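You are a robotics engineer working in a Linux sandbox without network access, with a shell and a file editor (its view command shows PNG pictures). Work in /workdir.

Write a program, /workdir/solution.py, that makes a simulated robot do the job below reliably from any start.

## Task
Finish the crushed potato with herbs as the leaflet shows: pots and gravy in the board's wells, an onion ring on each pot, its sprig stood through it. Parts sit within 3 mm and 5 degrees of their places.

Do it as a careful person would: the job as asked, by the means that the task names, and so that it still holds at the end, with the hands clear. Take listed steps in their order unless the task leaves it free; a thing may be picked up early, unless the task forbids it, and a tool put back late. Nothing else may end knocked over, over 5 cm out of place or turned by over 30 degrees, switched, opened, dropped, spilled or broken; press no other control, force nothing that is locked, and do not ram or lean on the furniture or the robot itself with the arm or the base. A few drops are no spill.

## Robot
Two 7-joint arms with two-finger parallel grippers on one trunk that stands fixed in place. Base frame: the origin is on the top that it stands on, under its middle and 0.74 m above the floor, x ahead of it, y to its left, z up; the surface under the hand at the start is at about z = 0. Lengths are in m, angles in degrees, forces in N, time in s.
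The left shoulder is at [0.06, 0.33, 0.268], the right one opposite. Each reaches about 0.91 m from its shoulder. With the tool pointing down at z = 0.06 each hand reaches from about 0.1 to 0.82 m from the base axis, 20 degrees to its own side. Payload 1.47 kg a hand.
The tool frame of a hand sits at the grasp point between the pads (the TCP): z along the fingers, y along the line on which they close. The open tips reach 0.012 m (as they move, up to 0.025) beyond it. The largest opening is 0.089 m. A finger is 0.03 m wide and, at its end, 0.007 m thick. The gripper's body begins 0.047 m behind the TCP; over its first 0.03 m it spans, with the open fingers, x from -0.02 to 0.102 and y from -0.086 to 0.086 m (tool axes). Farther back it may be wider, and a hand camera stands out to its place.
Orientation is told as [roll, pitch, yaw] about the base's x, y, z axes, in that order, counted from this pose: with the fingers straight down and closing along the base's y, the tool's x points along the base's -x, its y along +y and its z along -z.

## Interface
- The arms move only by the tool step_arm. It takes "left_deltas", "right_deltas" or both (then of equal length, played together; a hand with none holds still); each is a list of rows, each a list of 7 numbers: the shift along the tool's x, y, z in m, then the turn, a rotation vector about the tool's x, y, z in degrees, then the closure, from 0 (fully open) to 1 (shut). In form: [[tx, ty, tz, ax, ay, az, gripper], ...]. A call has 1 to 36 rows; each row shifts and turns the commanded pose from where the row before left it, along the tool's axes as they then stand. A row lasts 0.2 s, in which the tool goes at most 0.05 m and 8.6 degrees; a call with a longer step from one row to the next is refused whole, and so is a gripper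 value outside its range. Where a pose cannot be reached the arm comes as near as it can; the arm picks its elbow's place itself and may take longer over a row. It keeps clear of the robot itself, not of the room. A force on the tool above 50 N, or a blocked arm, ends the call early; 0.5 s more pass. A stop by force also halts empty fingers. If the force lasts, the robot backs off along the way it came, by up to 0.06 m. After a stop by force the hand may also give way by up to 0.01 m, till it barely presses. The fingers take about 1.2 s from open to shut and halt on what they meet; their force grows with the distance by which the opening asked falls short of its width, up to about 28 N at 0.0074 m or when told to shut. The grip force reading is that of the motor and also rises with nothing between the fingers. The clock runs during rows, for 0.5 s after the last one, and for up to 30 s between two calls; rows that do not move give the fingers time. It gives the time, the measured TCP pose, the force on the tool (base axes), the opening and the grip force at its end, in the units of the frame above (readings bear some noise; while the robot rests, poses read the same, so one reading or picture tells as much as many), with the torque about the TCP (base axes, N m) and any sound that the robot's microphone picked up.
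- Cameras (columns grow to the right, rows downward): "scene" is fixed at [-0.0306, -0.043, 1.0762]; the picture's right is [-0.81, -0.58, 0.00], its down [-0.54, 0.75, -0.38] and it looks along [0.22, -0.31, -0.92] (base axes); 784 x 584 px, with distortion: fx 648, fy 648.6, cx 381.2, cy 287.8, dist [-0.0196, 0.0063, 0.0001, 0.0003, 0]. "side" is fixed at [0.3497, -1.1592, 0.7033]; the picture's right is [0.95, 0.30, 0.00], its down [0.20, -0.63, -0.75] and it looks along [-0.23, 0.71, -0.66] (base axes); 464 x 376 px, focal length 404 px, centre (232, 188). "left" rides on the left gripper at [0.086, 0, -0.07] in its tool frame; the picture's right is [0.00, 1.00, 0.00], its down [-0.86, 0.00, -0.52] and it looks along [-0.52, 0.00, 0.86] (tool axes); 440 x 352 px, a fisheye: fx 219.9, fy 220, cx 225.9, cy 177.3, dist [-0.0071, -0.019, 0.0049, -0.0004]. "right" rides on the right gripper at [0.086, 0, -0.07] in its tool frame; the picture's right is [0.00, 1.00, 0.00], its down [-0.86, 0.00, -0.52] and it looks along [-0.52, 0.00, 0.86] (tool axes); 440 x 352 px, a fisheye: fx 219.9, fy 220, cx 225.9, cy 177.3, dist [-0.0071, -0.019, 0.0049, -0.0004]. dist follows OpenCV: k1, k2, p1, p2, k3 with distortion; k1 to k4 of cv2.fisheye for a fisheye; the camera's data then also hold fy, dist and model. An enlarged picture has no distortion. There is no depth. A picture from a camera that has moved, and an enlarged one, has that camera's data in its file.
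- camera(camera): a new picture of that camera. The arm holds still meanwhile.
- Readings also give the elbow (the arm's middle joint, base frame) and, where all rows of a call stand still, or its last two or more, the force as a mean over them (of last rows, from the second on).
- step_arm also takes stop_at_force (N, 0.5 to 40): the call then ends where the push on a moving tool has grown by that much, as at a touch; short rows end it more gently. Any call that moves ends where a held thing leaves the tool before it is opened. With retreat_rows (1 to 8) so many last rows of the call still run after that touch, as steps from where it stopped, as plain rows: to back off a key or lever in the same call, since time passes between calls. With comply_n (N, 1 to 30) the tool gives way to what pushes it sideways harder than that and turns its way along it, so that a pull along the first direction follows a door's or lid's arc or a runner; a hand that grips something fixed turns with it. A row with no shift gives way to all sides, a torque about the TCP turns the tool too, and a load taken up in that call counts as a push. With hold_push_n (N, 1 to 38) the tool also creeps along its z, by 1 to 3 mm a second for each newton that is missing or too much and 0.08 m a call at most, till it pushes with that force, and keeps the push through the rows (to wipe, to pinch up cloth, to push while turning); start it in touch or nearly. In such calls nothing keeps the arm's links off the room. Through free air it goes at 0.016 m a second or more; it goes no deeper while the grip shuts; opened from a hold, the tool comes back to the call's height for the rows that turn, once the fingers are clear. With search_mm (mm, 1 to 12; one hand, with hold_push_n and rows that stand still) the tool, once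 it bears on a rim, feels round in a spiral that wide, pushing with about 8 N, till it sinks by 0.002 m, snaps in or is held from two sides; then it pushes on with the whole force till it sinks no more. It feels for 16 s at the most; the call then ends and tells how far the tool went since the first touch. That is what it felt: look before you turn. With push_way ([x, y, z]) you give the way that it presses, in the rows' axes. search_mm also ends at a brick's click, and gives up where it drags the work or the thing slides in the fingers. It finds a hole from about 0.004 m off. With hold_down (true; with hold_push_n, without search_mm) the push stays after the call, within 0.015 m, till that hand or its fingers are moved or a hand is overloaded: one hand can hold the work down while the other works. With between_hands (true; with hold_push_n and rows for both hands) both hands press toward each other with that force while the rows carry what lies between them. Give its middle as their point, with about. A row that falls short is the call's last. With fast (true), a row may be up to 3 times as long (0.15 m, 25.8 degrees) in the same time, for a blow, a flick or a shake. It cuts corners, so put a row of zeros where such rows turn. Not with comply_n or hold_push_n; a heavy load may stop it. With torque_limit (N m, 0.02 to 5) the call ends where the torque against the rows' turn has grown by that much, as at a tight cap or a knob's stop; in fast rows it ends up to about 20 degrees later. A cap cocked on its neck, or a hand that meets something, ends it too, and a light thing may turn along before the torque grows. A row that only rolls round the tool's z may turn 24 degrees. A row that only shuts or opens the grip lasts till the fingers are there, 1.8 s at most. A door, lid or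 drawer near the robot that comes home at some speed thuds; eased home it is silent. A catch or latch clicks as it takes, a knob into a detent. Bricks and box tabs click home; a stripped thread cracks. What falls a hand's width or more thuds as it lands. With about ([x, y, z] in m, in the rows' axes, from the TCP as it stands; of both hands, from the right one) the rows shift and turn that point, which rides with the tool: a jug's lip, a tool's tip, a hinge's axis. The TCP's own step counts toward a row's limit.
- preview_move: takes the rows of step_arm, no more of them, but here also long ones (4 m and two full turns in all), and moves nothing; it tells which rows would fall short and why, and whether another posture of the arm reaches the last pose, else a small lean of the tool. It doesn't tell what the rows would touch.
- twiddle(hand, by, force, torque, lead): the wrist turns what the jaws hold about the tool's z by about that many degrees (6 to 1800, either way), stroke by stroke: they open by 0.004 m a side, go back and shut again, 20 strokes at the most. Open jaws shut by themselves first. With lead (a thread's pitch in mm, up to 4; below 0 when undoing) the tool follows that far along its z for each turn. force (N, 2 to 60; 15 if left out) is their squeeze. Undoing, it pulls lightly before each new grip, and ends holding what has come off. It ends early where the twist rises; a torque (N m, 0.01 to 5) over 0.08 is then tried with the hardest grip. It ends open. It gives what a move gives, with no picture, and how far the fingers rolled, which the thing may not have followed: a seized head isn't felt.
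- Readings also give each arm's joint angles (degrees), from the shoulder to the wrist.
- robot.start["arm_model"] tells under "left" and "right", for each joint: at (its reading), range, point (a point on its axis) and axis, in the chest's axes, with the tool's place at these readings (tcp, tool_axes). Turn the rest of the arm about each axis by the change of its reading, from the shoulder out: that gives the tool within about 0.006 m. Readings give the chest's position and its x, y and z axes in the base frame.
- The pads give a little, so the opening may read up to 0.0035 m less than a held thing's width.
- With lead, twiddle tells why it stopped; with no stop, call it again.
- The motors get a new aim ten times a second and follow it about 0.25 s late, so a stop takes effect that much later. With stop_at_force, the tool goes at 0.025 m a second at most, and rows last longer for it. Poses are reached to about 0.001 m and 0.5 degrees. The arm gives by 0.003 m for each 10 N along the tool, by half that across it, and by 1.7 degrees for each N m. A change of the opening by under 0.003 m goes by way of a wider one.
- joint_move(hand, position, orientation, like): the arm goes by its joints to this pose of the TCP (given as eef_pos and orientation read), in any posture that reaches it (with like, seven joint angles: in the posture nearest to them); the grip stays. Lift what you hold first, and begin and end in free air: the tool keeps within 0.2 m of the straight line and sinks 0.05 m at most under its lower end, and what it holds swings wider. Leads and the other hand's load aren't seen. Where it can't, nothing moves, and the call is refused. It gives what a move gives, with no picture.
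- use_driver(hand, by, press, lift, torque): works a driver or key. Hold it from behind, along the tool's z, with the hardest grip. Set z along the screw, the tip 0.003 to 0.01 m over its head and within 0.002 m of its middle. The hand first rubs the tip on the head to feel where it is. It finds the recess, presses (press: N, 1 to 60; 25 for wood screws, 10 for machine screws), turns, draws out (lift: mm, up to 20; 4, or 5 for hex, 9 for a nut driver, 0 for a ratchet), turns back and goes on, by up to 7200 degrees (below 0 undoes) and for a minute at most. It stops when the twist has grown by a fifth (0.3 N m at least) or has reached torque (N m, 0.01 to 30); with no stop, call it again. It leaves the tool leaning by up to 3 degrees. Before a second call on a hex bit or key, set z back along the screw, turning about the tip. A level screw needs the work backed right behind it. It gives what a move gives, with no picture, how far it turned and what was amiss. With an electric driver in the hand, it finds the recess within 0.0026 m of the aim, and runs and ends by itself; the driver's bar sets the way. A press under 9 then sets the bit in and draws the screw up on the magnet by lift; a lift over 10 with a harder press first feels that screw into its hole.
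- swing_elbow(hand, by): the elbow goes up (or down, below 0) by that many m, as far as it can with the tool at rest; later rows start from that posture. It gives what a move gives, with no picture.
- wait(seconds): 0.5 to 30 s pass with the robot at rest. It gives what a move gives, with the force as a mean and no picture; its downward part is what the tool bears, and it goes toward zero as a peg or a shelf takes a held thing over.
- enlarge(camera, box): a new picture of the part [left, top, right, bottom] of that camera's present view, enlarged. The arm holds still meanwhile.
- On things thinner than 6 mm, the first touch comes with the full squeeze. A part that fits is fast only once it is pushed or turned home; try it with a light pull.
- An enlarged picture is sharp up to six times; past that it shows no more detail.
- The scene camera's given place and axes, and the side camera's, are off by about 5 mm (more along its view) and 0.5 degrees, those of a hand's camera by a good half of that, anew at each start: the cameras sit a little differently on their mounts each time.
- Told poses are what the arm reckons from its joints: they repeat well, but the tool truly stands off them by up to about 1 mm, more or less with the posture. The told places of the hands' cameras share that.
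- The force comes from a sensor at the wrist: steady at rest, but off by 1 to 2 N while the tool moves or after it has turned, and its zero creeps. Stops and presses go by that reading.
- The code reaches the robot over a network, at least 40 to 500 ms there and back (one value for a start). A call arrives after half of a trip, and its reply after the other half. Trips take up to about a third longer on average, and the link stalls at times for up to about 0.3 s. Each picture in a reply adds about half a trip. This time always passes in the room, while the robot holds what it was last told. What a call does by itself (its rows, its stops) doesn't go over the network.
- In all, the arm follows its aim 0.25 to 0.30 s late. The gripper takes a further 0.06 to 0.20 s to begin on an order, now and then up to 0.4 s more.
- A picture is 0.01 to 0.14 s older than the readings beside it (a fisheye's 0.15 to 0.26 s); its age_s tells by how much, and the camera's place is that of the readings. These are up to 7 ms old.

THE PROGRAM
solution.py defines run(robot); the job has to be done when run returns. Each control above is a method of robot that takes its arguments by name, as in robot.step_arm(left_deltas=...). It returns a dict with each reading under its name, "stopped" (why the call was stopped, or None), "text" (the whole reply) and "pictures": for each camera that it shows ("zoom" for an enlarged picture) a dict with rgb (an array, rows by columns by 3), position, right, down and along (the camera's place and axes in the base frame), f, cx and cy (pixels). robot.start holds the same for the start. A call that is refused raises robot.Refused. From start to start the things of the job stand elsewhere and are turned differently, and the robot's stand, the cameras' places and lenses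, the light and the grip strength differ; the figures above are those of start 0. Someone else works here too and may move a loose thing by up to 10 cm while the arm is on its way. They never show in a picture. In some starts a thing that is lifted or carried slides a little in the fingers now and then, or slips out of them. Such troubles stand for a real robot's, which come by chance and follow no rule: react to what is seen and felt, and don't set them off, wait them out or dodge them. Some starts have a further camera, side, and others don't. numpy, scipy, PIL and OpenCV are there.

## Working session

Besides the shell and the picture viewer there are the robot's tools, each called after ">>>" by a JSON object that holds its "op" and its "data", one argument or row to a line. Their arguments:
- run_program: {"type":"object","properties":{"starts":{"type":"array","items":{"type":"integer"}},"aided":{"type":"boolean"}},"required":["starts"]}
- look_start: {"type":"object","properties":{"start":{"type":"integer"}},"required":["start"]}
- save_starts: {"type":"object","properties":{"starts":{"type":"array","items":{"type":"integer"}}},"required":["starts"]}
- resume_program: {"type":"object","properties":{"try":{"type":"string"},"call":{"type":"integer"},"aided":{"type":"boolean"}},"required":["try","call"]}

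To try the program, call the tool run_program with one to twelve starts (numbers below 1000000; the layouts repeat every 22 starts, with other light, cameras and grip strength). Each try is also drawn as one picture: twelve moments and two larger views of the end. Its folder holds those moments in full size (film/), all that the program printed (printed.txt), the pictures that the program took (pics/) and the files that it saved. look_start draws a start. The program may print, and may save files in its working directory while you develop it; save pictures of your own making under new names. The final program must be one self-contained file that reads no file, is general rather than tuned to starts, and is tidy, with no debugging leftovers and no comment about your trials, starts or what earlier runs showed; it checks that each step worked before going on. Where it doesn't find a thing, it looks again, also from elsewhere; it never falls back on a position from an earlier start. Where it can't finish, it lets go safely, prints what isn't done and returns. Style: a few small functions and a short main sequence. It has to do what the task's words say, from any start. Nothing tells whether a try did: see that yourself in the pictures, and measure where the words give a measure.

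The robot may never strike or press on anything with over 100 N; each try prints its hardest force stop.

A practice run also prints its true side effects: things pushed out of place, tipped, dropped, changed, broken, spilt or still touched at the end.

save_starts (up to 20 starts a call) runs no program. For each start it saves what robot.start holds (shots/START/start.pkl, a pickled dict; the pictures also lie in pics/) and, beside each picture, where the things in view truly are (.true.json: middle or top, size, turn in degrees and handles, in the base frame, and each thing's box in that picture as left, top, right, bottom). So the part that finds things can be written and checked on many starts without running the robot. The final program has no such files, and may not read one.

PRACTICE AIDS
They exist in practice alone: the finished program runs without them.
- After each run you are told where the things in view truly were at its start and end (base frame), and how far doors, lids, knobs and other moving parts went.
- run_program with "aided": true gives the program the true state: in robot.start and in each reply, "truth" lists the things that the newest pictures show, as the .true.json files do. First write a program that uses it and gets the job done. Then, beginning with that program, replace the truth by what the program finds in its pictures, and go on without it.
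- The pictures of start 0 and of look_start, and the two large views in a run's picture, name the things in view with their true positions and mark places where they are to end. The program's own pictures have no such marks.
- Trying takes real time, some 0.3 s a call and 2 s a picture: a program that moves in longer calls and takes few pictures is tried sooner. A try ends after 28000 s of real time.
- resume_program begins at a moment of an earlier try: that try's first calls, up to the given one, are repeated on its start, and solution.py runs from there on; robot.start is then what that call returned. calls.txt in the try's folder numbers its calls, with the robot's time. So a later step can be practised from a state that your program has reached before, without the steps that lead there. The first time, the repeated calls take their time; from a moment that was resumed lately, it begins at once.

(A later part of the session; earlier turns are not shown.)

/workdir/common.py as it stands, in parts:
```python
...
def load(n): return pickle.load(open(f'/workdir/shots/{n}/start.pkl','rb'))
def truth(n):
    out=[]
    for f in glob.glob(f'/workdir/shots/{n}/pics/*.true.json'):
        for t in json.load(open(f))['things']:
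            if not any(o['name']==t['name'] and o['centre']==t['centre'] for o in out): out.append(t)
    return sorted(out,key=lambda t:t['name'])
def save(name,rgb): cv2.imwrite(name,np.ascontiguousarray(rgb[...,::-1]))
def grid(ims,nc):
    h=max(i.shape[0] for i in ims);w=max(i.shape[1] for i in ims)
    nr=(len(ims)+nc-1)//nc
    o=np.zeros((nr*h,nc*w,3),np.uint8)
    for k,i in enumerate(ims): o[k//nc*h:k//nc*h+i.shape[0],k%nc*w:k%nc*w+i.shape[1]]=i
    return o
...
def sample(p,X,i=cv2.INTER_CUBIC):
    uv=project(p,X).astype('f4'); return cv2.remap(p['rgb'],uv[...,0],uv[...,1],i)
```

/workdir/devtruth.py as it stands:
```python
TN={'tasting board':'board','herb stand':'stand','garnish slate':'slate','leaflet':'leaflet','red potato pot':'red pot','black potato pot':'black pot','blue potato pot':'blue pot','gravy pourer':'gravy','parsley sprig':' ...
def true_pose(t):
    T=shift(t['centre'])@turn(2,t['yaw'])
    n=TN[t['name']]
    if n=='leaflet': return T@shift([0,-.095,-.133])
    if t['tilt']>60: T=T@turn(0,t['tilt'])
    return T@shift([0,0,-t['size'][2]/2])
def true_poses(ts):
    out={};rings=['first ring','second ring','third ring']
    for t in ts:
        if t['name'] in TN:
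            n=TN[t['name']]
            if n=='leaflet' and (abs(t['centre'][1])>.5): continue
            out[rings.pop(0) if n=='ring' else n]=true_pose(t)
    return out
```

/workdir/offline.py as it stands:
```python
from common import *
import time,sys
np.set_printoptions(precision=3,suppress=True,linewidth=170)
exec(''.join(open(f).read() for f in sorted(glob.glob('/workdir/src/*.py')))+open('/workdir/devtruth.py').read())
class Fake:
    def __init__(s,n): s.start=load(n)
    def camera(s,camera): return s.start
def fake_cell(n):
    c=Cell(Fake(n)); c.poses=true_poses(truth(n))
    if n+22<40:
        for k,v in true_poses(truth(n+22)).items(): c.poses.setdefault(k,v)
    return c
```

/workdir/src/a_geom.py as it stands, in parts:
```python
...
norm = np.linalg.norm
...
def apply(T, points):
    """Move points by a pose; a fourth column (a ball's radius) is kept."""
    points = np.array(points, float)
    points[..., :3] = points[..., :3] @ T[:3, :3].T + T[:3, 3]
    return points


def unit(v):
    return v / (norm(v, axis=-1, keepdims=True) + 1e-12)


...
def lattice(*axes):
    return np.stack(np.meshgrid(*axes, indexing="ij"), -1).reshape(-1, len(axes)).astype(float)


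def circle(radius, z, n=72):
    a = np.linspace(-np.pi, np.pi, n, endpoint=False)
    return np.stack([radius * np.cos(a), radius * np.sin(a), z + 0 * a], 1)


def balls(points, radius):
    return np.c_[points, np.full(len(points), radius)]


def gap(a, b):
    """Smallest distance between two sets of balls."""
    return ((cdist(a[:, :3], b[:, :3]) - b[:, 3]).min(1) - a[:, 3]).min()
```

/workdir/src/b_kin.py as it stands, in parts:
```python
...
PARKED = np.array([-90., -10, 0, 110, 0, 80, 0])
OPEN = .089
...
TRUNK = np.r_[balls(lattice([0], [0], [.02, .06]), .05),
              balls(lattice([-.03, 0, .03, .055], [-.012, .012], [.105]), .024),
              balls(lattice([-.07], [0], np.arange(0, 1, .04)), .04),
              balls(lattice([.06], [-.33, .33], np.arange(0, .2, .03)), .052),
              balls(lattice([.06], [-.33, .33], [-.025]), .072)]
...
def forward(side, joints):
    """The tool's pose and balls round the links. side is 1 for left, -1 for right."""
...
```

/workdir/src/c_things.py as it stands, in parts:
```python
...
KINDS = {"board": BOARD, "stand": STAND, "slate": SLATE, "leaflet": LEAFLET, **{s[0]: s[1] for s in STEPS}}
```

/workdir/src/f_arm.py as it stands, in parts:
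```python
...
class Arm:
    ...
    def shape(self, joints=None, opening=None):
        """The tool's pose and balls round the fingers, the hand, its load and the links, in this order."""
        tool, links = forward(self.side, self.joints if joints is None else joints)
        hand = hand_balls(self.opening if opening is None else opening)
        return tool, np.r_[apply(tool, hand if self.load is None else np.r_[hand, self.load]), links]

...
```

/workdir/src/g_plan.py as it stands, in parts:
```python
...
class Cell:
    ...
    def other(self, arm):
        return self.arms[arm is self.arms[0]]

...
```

```bash
cd /workdir && cat > t.py <<'EOF'
from offline import *
R=pickle.load(open('runs/010_start0/moves.pkl','rb'))
c=fake_cell(0)
rows=[]
for s,q0,q,q1,why,pv in R:
    if why and 'no way' not in why: continue
    arm=c.arms[s<0];oth=c.other(arm)
    sh=[arm.shape(p,OPEN) for p in np.linspace(q0,q,25)]
    P=np.array([t[:3,3] for t,b in sh])
    sink=min(P[0,2],P[-1,2])-P[:,2].min()
    u=unit(P[-1]-P[0]);dev=norm(np.cross(P-P[0],u),axis=1).max()
    col=np.r_[balls(lattice([.06],[-.33*s],np.arange(0,.2,.03)),.052),oth.shape(PARKED)[1]]
    own=balls(lattice([.06],[.33*s],np.arange(0,.2,.03)),.052)
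    mast=TRUNK[abs(TRUNK[:,1])<.1]
    f=lambda b:(gap(b[:-12],col),gap(b[-9:],col),gap(np.r_[b[:-12],b[-9:]],own),gap(b[:-12],b[-12:-9]),gap(b,mast))
    F=np.array([f(b) for t,b in sh])
    rows.append([s,why is not None,'fall' in (pv or ''),sink,dev,*F[-1],*F[3:].min(0),abs(q1-q).max()/1000])
rows=np.array(rows)
print('side refused short sink dev | end: hand-other links-other own upper mast | path')
print(rows[rows[:,1]>0])
ok=rows[rows[:,1]==0]
for k,n in enumerate('sink dev'.split()): print(n,np.sort(ok[:,3+k])[::-1][:10])
for k,n in enumerate('hand-other links-other own upper mast'.split()): print(n,np.sort(ok[:,5+k])[:14],'\n    path',np.sort(ok[:,10+k])[:14])
print(np.sort(ok[:,-1])[::-1][:30]*1000)
EOF
python t.py; grep -A1 REFUSED runs/009_start5/printed.txt | tail -5; grep -B2 -A2 " 48[0-9]\.\| 54[0-9]\." runs/009_start5/calls.txt | head -30
```

```text
side refused short sink dev | end: hand-other links-other own upper mast | path
[[ 1.     1.     0.     0.     0.054  0.641  0.399  0.064 -0.011  0.094  0.641  0.37   0.064 -0.011  0.07   0.187]
 [ 1.     1.     0.     0.     0.05   0.613  0.515  0.063 -0.019  0.191  0.613  0.44   0.062 -0.019  0.142  0.087]
 [ 1.     1.     0.     0.     0.044  0.619  0.518  0.013  0.014  0.22   0.619  0.502  0.013  0.011  0.22   0.057]
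 [ 1.     1.     0.     0.     0.037  0.547  0.42   0.034 -0.019  0.119  0.547  0.369  0.034 -0.019  0.08   0.043]
 [-1.     1.     1.     0.012  0.049  0.017  0.029  0.232  0.393  0.089  0.016  0.029  0.175  0.284  0.059  0.107]
 [-1.     1.     1.     0.     0.019  0.037  0.021  0.228  0.401  0.099  0.037  0.021  0.228  0.388  0.099  0.07 ]
 [-1.     1.     1.     0.001  0.018  0.02   0.092  0.234  0.389  0.132  0.02   0.092  0.228  0.381  0.114  0.06 ]
 [-1.     1.     1.     0.001  0.002  0.012  0.09   0.201  0.3    0.142  0.012  0.09   0.2    0.283  0.142  0.183]
 [-1.     1.     1.     0.018  0.028  0.024  0.047  0.237  0.376  0.106  0.024  0.047  0.206  0.299  0.106  0.072]
 [-1.     1.     1.     0.047  0.062  0.019  0.021  0.222  0.435  0.108  0.018  0.021  0.203  0.33   0.108  0.168]
 [-1.     1.     0.     0.     0.006  0.02   0.054  0.232  0.382  0.115  0.02   0.054  0.232  0.363  0.115  0.039]
 [-1.     1.     1.     0.004  0.027  0.04   0.01   0.208  0.254  0.084  0.011  0.01   0.208  0.254  0.084  0.072]
 [-1.     1.     1.     0.     0.111  0.011  0.017  0.222  0.419  0.085  0.011  0.017  0.222  0.338  0.085  0.08 ]
 [-1.     1.     1.     0.013  0.02   0.036  0.065  0.221  0.415  0.226  0.036  0.065  0.221  0.413  0.158  0.047]
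 [-1.     1.     1.     0.     0.003  0.021  0.032  0.231  0.397  0.094  0.017  0.025  0.231  0.376  0.083  0.042]
 [-1.     1.     1.     0.     0.009  0.033  0.066  0.237  0.388  0.121  0.032  0.066  0.237  0.299  0.087  0.028]
 [-1.     1.     0.     0.     0.034  0.113  0.131  0.244  0.262  0.069  0.037  0.102  0.233  0.262  0.069  0.132]
 [-1.     1.     0.     0.     0.006  0.078  0.045  0.24   0.29   0.039  0.018  0.038  0.24   0.288  0.039  0.189]
 [-1.     1.     1.     0.001  0.015  0.025  0.037  0.237  0.397  0.104  0.025  0.037  0.237  0.335  0.104  0.06 ]
 [-1.     1.     1.     0.     0.     0.026  0.105  0.23   0.425  0.138  0.026  0.105  0.229  0.425  0.138  0.004]]
sink [0.057 0.049 0.046 0.043 0.041 0.036 0.033 0.033 0.03  0.028]
dev [0.199 0.178 0.155 0.146 0.145 0.141 0.137 0.134 0.131 0.129]
hand-other [0.012 0.013 0.015 0.018 0.022 0.024 0.024 0.03  0.032 0.032 0.034 0.037 0.037 0.038] 
    path [0.008 0.009 0.012 0.012 0.013 0.014 0.015 0.015 0.017 0.017 0.017 0.018 0.019 0.02 ]
links-other [0.027 0.03  0.032 0.032 0.032 0.033 0.035 0.044 0.046 0.051 0.051 0.052 0.053 0.054] 
    path [0.017 0.025 0.027 0.027 0.029 0.029 0.029 0.032 0.035 0.039 0.039 0.041 0.042 0.044]
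own [0.017 0.017 0.019 0.029 0.035 0.043 0.044 0.046 0.053 0.053 0.055 0.058 0.061 0.062] 
    path [0.015 0.017 0.019 0.026 0.029 0.035 0.043 0.044 0.045 0.045 0.046 0.047 0.048 0.053]
upper [-0.011 -0.007 -0.006 -0.001  0.014  0.017  0.021  0.024  0.026  0.027  0.028  0.03   0.032  0.032] 
    path [-0.016 -0.011 -0.008 -0.007 -0.006  0.001  0.014  0.016  0.017  0.021  0.021  0.022  0.024  0.025]
mast [0.014 0.017 0.022 0.031 0.032 0.032 0.036 0.042 0.048 0.049 0.049 0.05  0.055 0.057] 
    path [0.014 0.017 0.022 0.025 0.031 0.032 0.032 0.032 0.033 0.036 0.038 0.038 0.039 0.042]
[25.371 24.323 20.684 15.049 14.756 14.708 13.742 13.033 12.797 11.474 11.076 10.673 10.28   9.397  9.204  9.135  8.039  7.806  6.852  6.5    6.488  6.322  6.107  5.895
  5.653  5.584  5.108  5.093  4.734  4.188]
REFUSED joint_move it found no way there; nothing moved {'hand': 'right', 'position': array([ 0.457, -0.495,  0.148]), 'orientation': array([-36.325,  30.367,  72.715]), 'like': array([-13.853,   6.656,  20.96 , 149.108,  84.725, -40.223,   9.65 ])}
  setback 486.0 it found no way there; nothing moved {'centre': [0.45, -0.407, 0.114], 'tilt': 58}
--
REFUSED joint_move it found no way there; nothing moved {'hand': 'right', 'position': array([ 0.458, -0.544,  0.204]), 'orientation': array([-33.852,  28.578, 109.384]), 'like': array([-34.305, -16.772,  12.895, 151.722,  78.299,   6.822, -34.3  ])}
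  setback 545.0 it found no way there; nothing moved {'centre': [0.246, -0.635, 0.141], 'tilt': 90}
280 473.5 s joint_move
281 473.7 s enlarge
282 480.2 s step_arm
283 480.4 s enlarge
284 482.3 s step_arm
285 483.9 s step_arm
286 486.0 s joint_move
287 487.9 s step_arm
288 489.5 s step_arm
289 520.7 s joint_move
290 522.6 s joint_move
--
299 539.1 s step_arm
300 539.3 s enlarge
301 541.2 s step_arm
302 542.7 s step_arm
303 545.0 s joint_move
304 547.2 s step_arm
305 548.7 s step_arm
306 552.1 s joint_move
307 554.4 s joint_move
```

View /workdir/runs/010_start0/film.png

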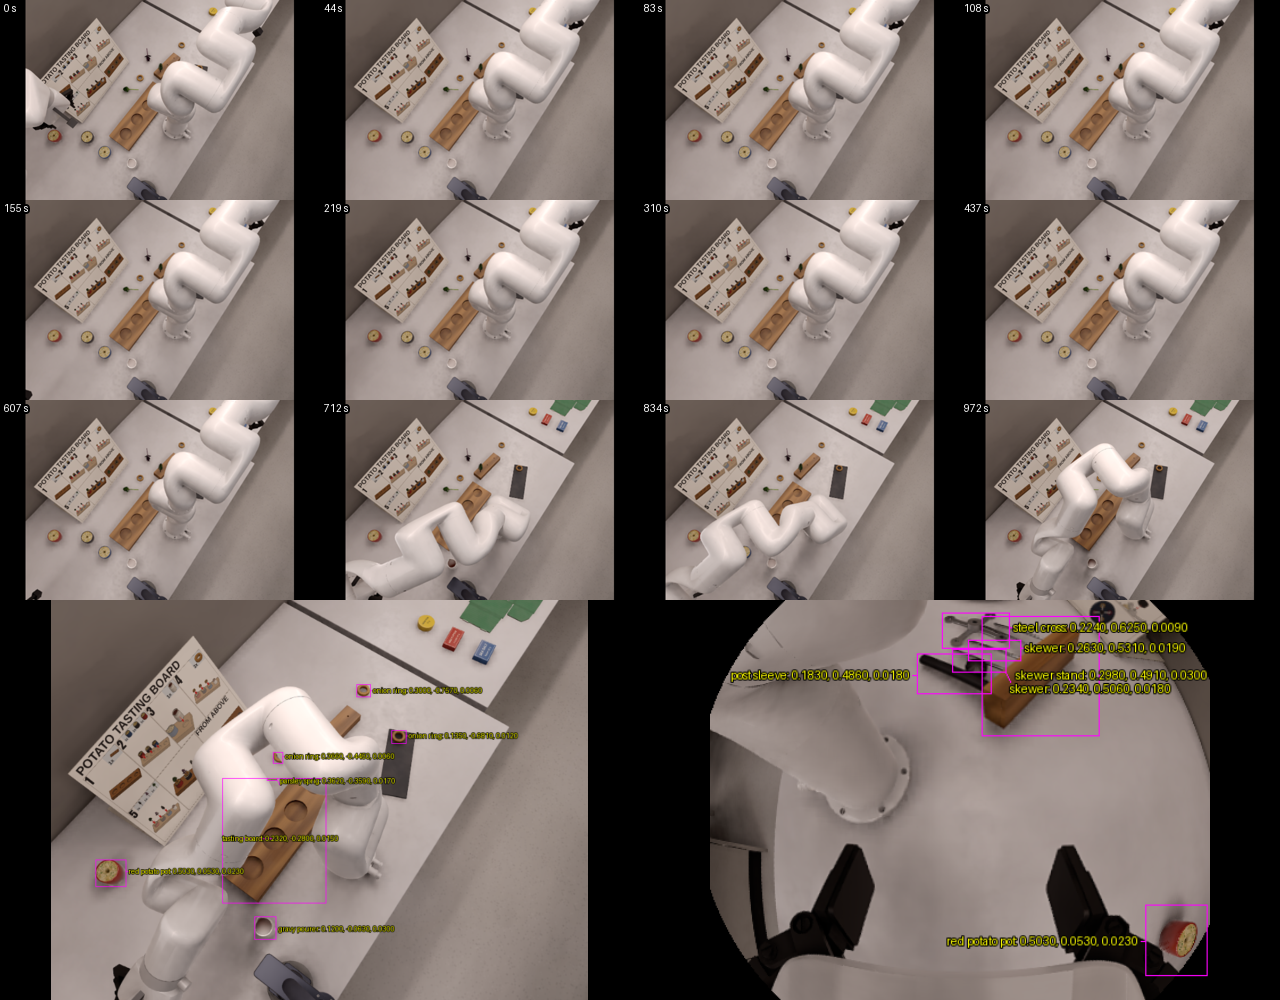

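```bash
cd /workdir && cat > t.py <<'EOF'
from offline import *
for n in range(22):
    ts=truth(n)+(truth(n+22) if n+22<40 else [])
    ly=[t['centre'][1] for t in ts if t['name']=='leaflet'];l=min(ly,key=abs) if ly else np.nan
    job=np.array([t['centre'] for t in ts if t['name'] in TN and not(t['name']=='leaflet')])
    b=[t['centre'][1] for t in ts if t['name']=='tasting board'][0]
    s=load(n)
    print(n,sorted(set(ly)),f"board {b-l:.2f} {job[:,1].min()-l:.2f} {job[:,1].max()-l:.2f}",np.round(s['left_eef_pos'],2),np.round(s['right_eef_pos'],2),sorted({(t['name'][:10],round(t['centre'][0],1),round(t['centre'][1]-l,1),round(t['foot_top_z'][1],2)) for t in ts if t['name'] not in TN and t['foot_top_z'][1]>.04}))
print(forward(1,PARKED)[0])
ims=[]
for r in ('009_start2','009_start5'):
    L=pickle.load(open(f'runs/{r}/log.pkl','rb'));ims+=[v[0]['rgb'] for v in L[0]['views']]
save('v/a.png',grid(ims,4))
EOF
python t.py
```

```text
0 [-0.276] board -0.00 -0.48 0.33 [ 0.39 -0.04  0.33] [ 0.07 -0.73  0.3 ] []
1 [-0.399] board 0.09 -0.30 0.42 [ 0.46 -0.    0.32] [ 0.35 -0.53  0.26] []
2 [-0.028] board 0.04 -0.52 0.33 [0.39 0.06 0.29] [ 0.4  -0.23  0.3 ] []
3 [0.17] board -0.12 -0.57 0.21 [0.38 0.1  0.29] [ 0.33 -0.21  0.36] []
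4 [0.13] board 0.03 -0.44 0.35 [0.36 0.43 0.31] [0.51 0.03 0.25] []
5 [-0.346] board 0.01 -0.45 0.36 [ 0.46 -0.06  0.25] [ 0.07 -0.73  0.32] []
6 [-0.168] board -0.02 -0.54 0.33 [ 0.39 -0.05  0.32] [ 0.07 -0.73  0.33] []
7 [0.134] board 0.04 -0.44 0.46 [0.37 0.53 0.36] [0.46 0.03 0.33] []
8 [-0.308] board -0.04 -0.49 0.39 [ 0.46 -0.02  0.32] [ 0.07 -0.73  0.33] []
9 [0.04] board 0.07 -0.28 0.50 [0.12 0.73 0.3 ] [ 0.46 -0.    0.26] [('post sleev', 0.4, 0.9, 0.17)]
10 [0.056] board 0.05 -0.41 0.42 [0.41 0.41 0.33] [ 0.51 -0.03  0.27] []
11 [0.227] board -0.06 -0.56 0.19 [0.38 0.26 0.33] [ 0.67 -0.33  0.22] []
12 [-0.263] board 0.22 -0.33 0.49 [ 0.46 -0.    0.33] [ 0.07 -0.73  0.28] []
13 [0.11] board -0.05 -0.52 0.38 [0.46 0.06 0.28] [ 0.48 -0.39  0.3 ] []
14 [-0.25] board 0.02 -0.34 0.31 [ 0.39 -0.07  0.33] [ 0.07 -0.73  0.31] []
15 [-0.009] board 0.02 -0.36 0.45 [0.38 0.08 0.32] [ 0.41 -0.22  0.33] []
16 [-0.088] board -0.05 -0.52 0.35 [ 0.39 -0.06  0.3 ] [ 0.35 -0.43  0.33] []
17 [-0.027] board 0.07 -0.45 0.39 [0.38 0.09 0.32] [ 0.41 -0.34  0.28] []
18 [0.089] board -0.03 -0.52 0.30 [0.37 0.13 0.33] [ 0.36 -0.16  0.34] []
19 [-0.021] board 0.01 -0.46 0.43 [0.37 0.12 0.35] [ 0.42 -0.2   0.25] []
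20 [-0.341] board 0.02 -0.39 0.32 [ 0.39 -0.07  0.3 ] [ 0.07 -0.73  0.33] []
21 [0.175] board 0.03 -0.48 0.40 [0.37 0.52 0.32] [0.39 0.04 0.31] []
[[-0.     1.     0.     0.06 ]
 [ 1.     0.     0.     0.758]
 [ 0.     0.    -1.     0.336]
 [ 0.     0.     0.     1.   ]]
```

View /workdir/v/a.png

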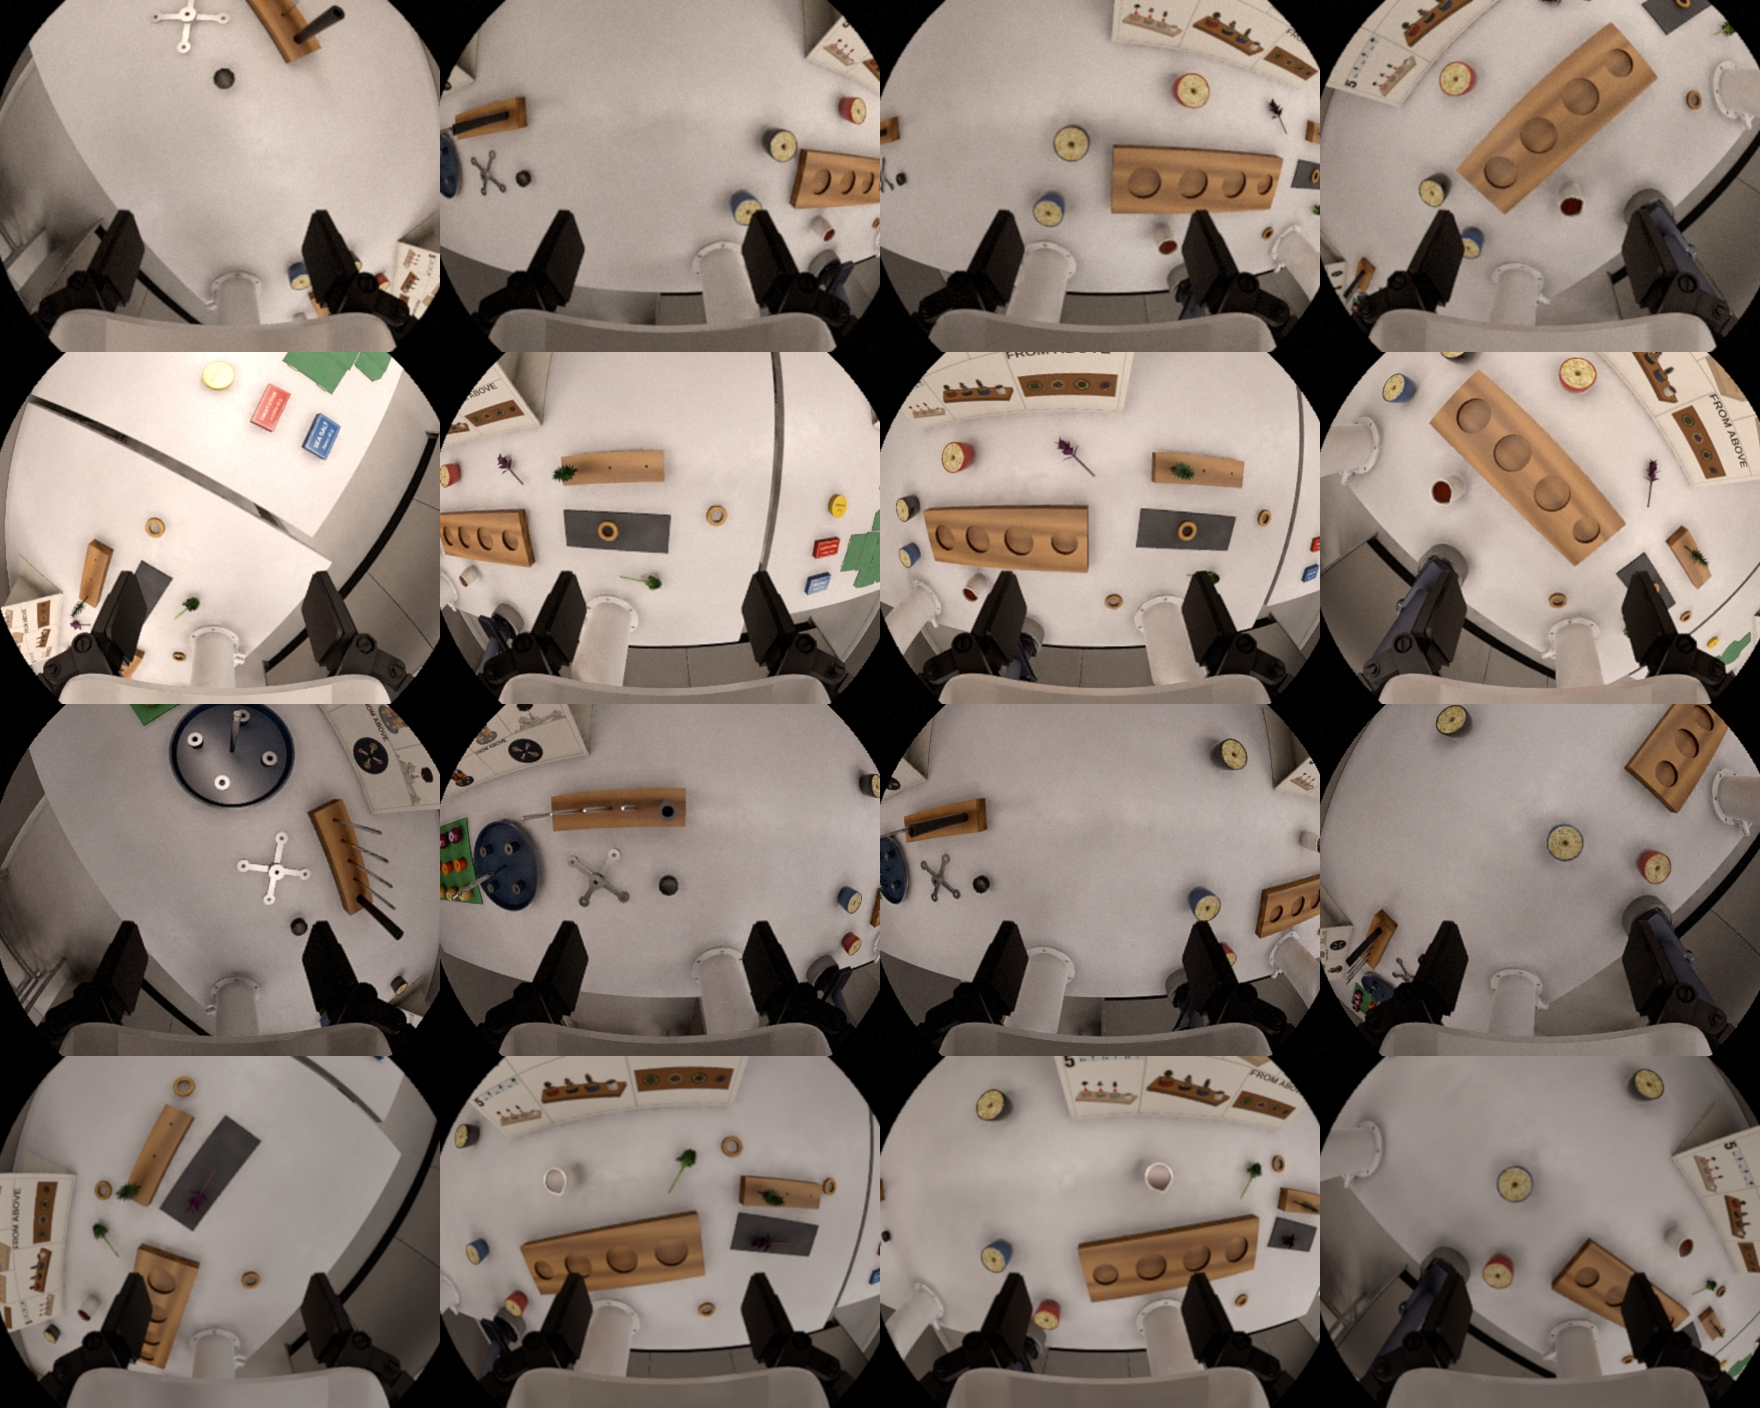

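```bash
cd /workdir && cat > t.py <<'EOF'
from offline import *
def top(c,name,S=2000):
    im=np.full((700,700,3),255,np.uint8);o=apply(c.poses[name],[0,0,.05])
    for n,T in c.poses.items():
        for b in apply(T,KINDS[n].body):
            if b[2]<.15: cv2.circle(im,(int(350-(b[1]-o[1])*S),int(350-(b[0]-o[0])*S)),int(b[3]*S),(255,0,0) if n==name else (0,int(min(255,b[2]*2000)),200),1)
    return im
ims=[];im2=[]
for n,name in [(7,'basil'),(9,'basil'),(13,'parsley')]:
    c=fake_cell(n);ims.append(cv2.resize(top(c,name),(560,560),interpolation=cv2.INTER_AREA))
    o=apply(c.poses[name],[0,0,.05])
    g=np.linspace(.175,-.175,560);P=np.stack([o[0]+g[:,None]+0*g,o[1]+g[None]+0*g[:,None],0*g[None]+0*g[:,None]+.016],-1)
    im2.append(sample(load(n)['pictures']['scene'],P))
save('v/a.png',grid(ims+im2,3))
EOF
python t.py
```

```text
(no output)
```

View /workdir/v/a.png

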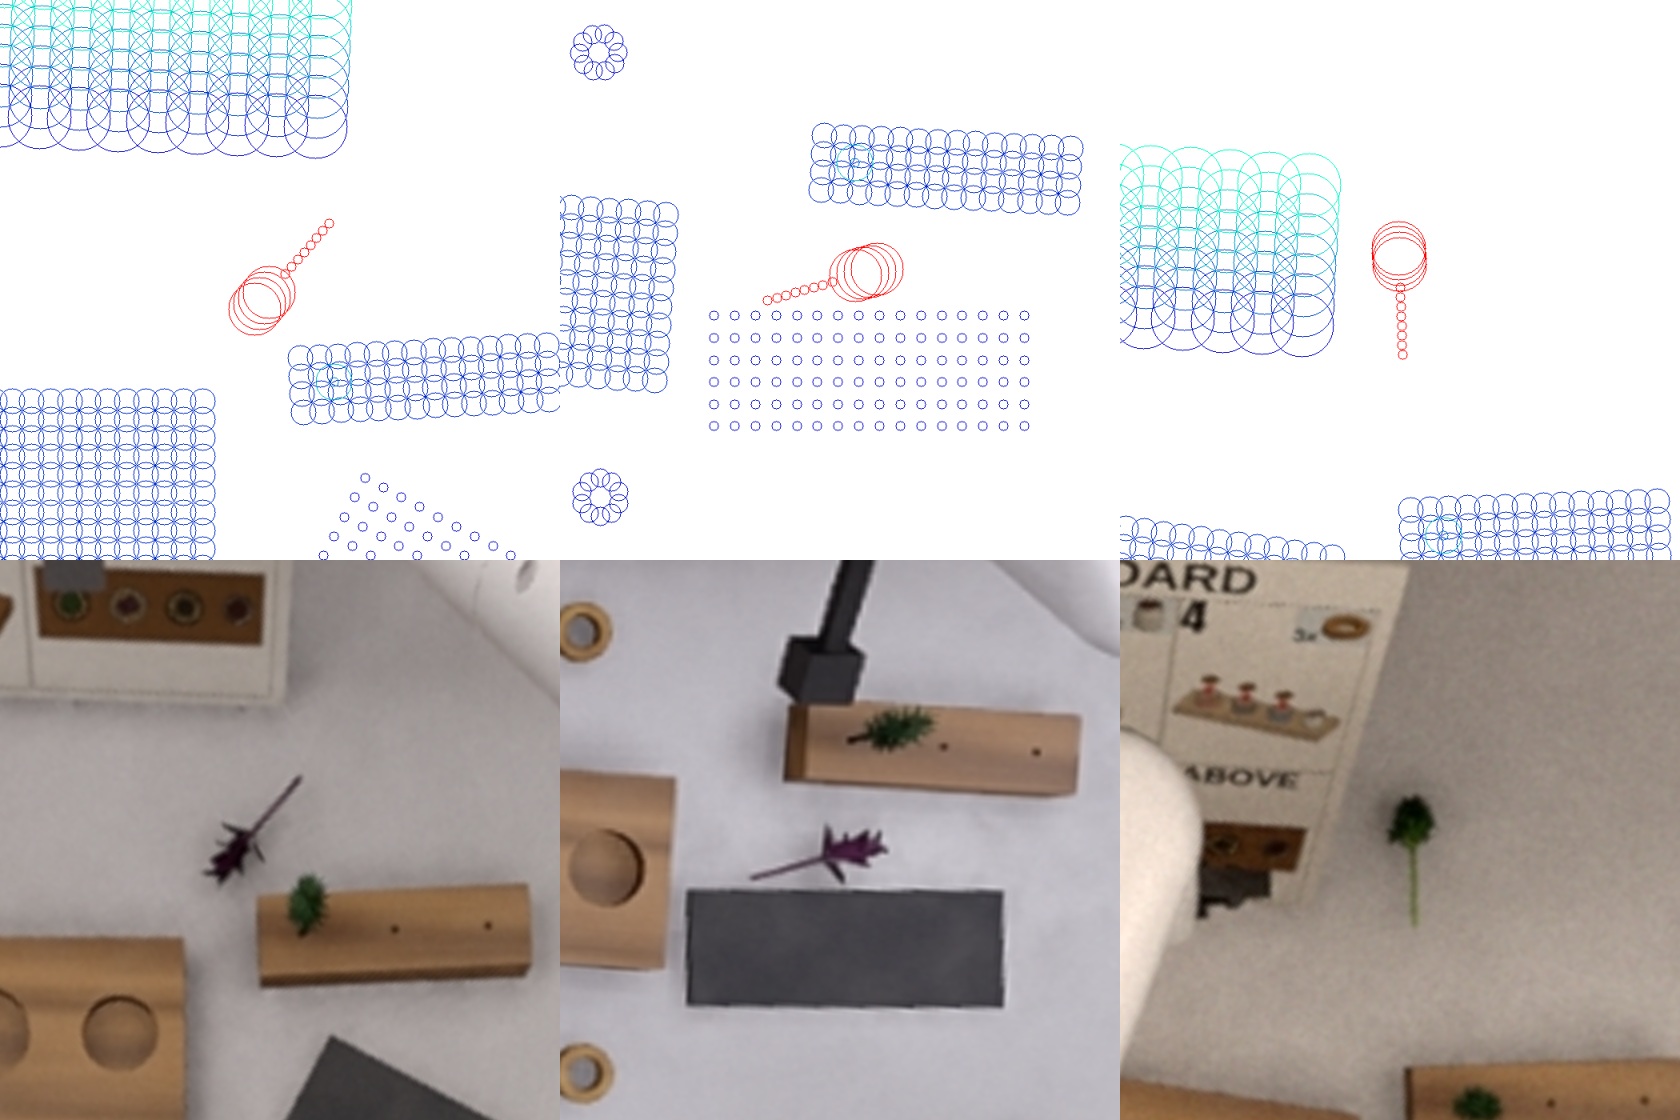

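```bash
cd /workdir && cat > t.py <<'EOF'
from offline import *
L=pickle.load(open(f'runs/009_start2/log.pkl','rb'))
ims=[]
for name in ['black pot','gravy','second ring','parsley','basil']:
    row=[]
    for l in L:
        if l['names'][:1]==[name]: row+=[cv2.resize(v[0]['rgb'],None,fx=.48,fy=.48,interpolation=cv2.INTER_AREA) for v in l['views']]
    ims+=(row+[row[0]*0]*9)[:9]
save('v/a.png',grid(ims,9))
EOF
python t.py
```

```text
(no output)
```

View /workdir/v/a.png

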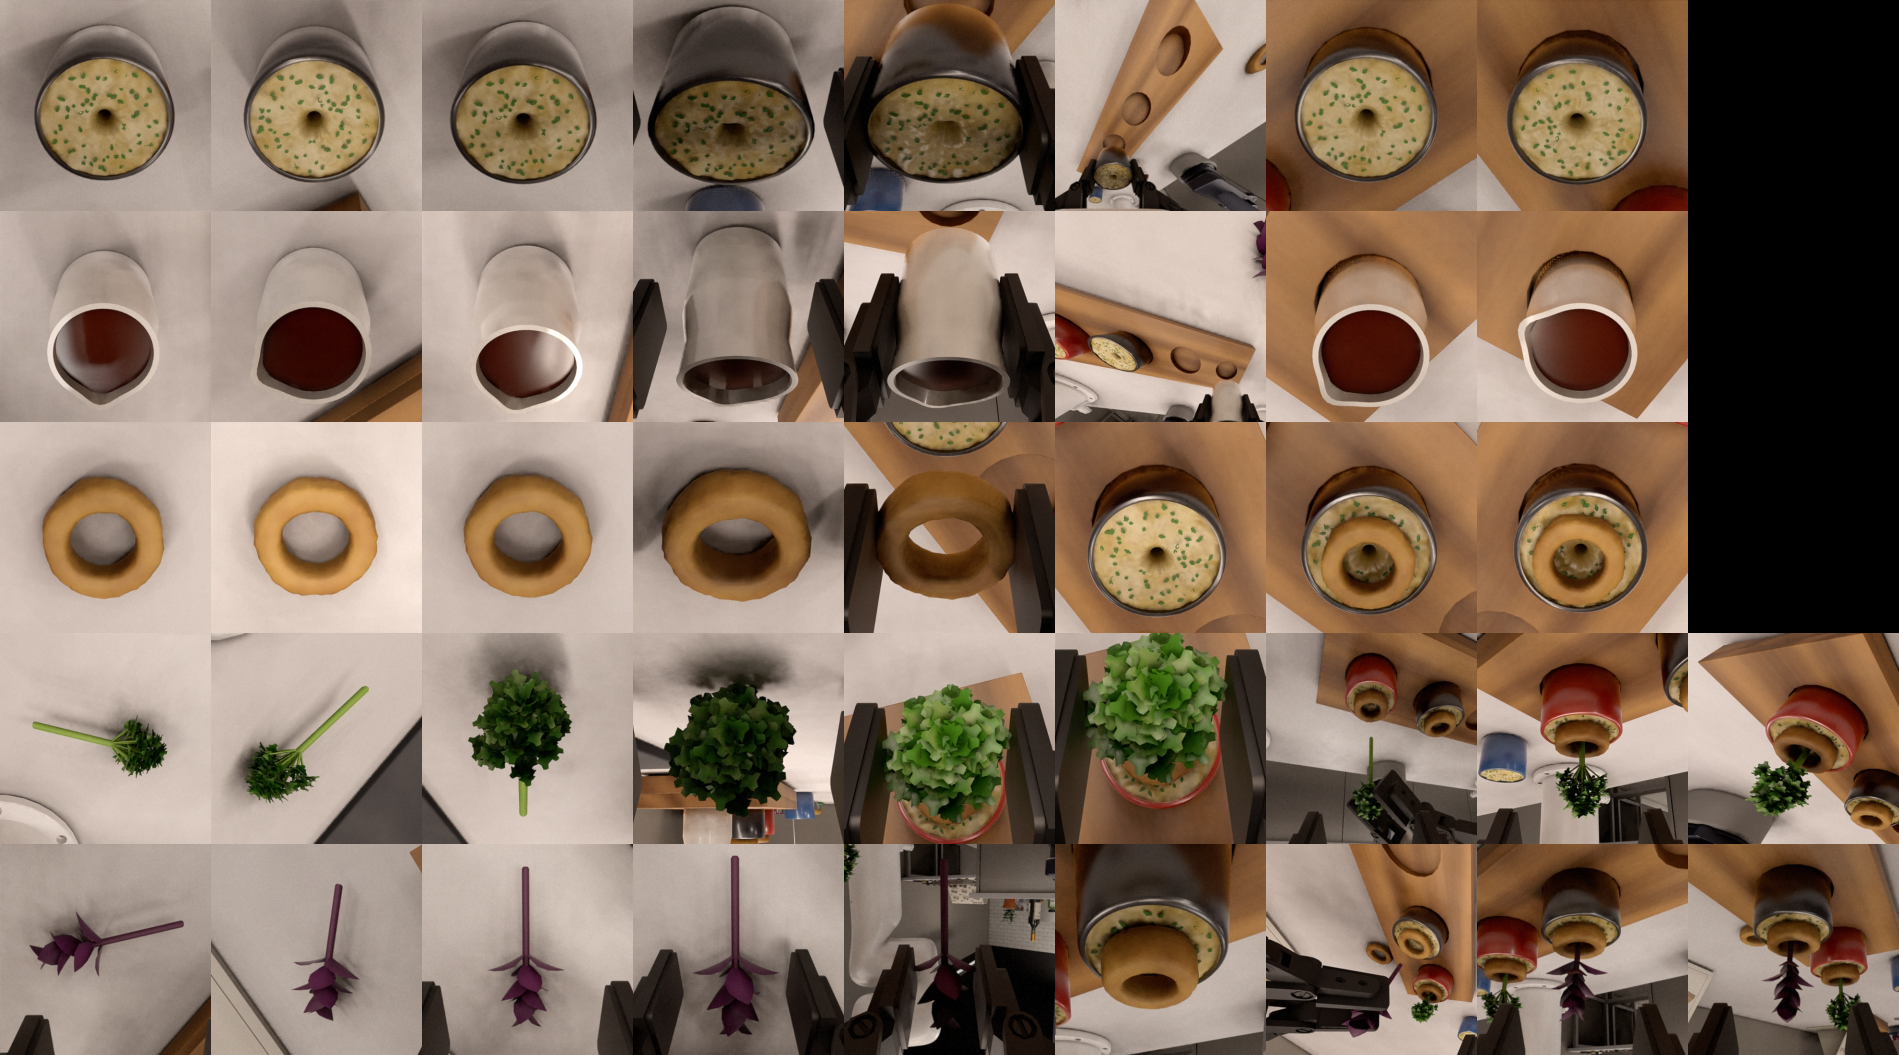

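```bash
cd /workdir && cat > t.py <<'EOF'
from offline import *
ims=[]
for r in ('009_start2','009_start5'):
  for l in pickle.load(open(f'runs/{r}/log.pkl','rb')):
    if l['tag']=='verify' and KINDS[l['names'][0]] in SPRIGS: ims+=[v[0]['rgb'] for v in l['views']]
    if l['tag']=='hand' and KINDS[l['names'][0]] in SPRIGS: ims+=[v[0]['rgb'] for v in l['views'][::2]]
save('v/a.png',grid(ims,4))
EOF
python t.py
```

```text
(no output)
```

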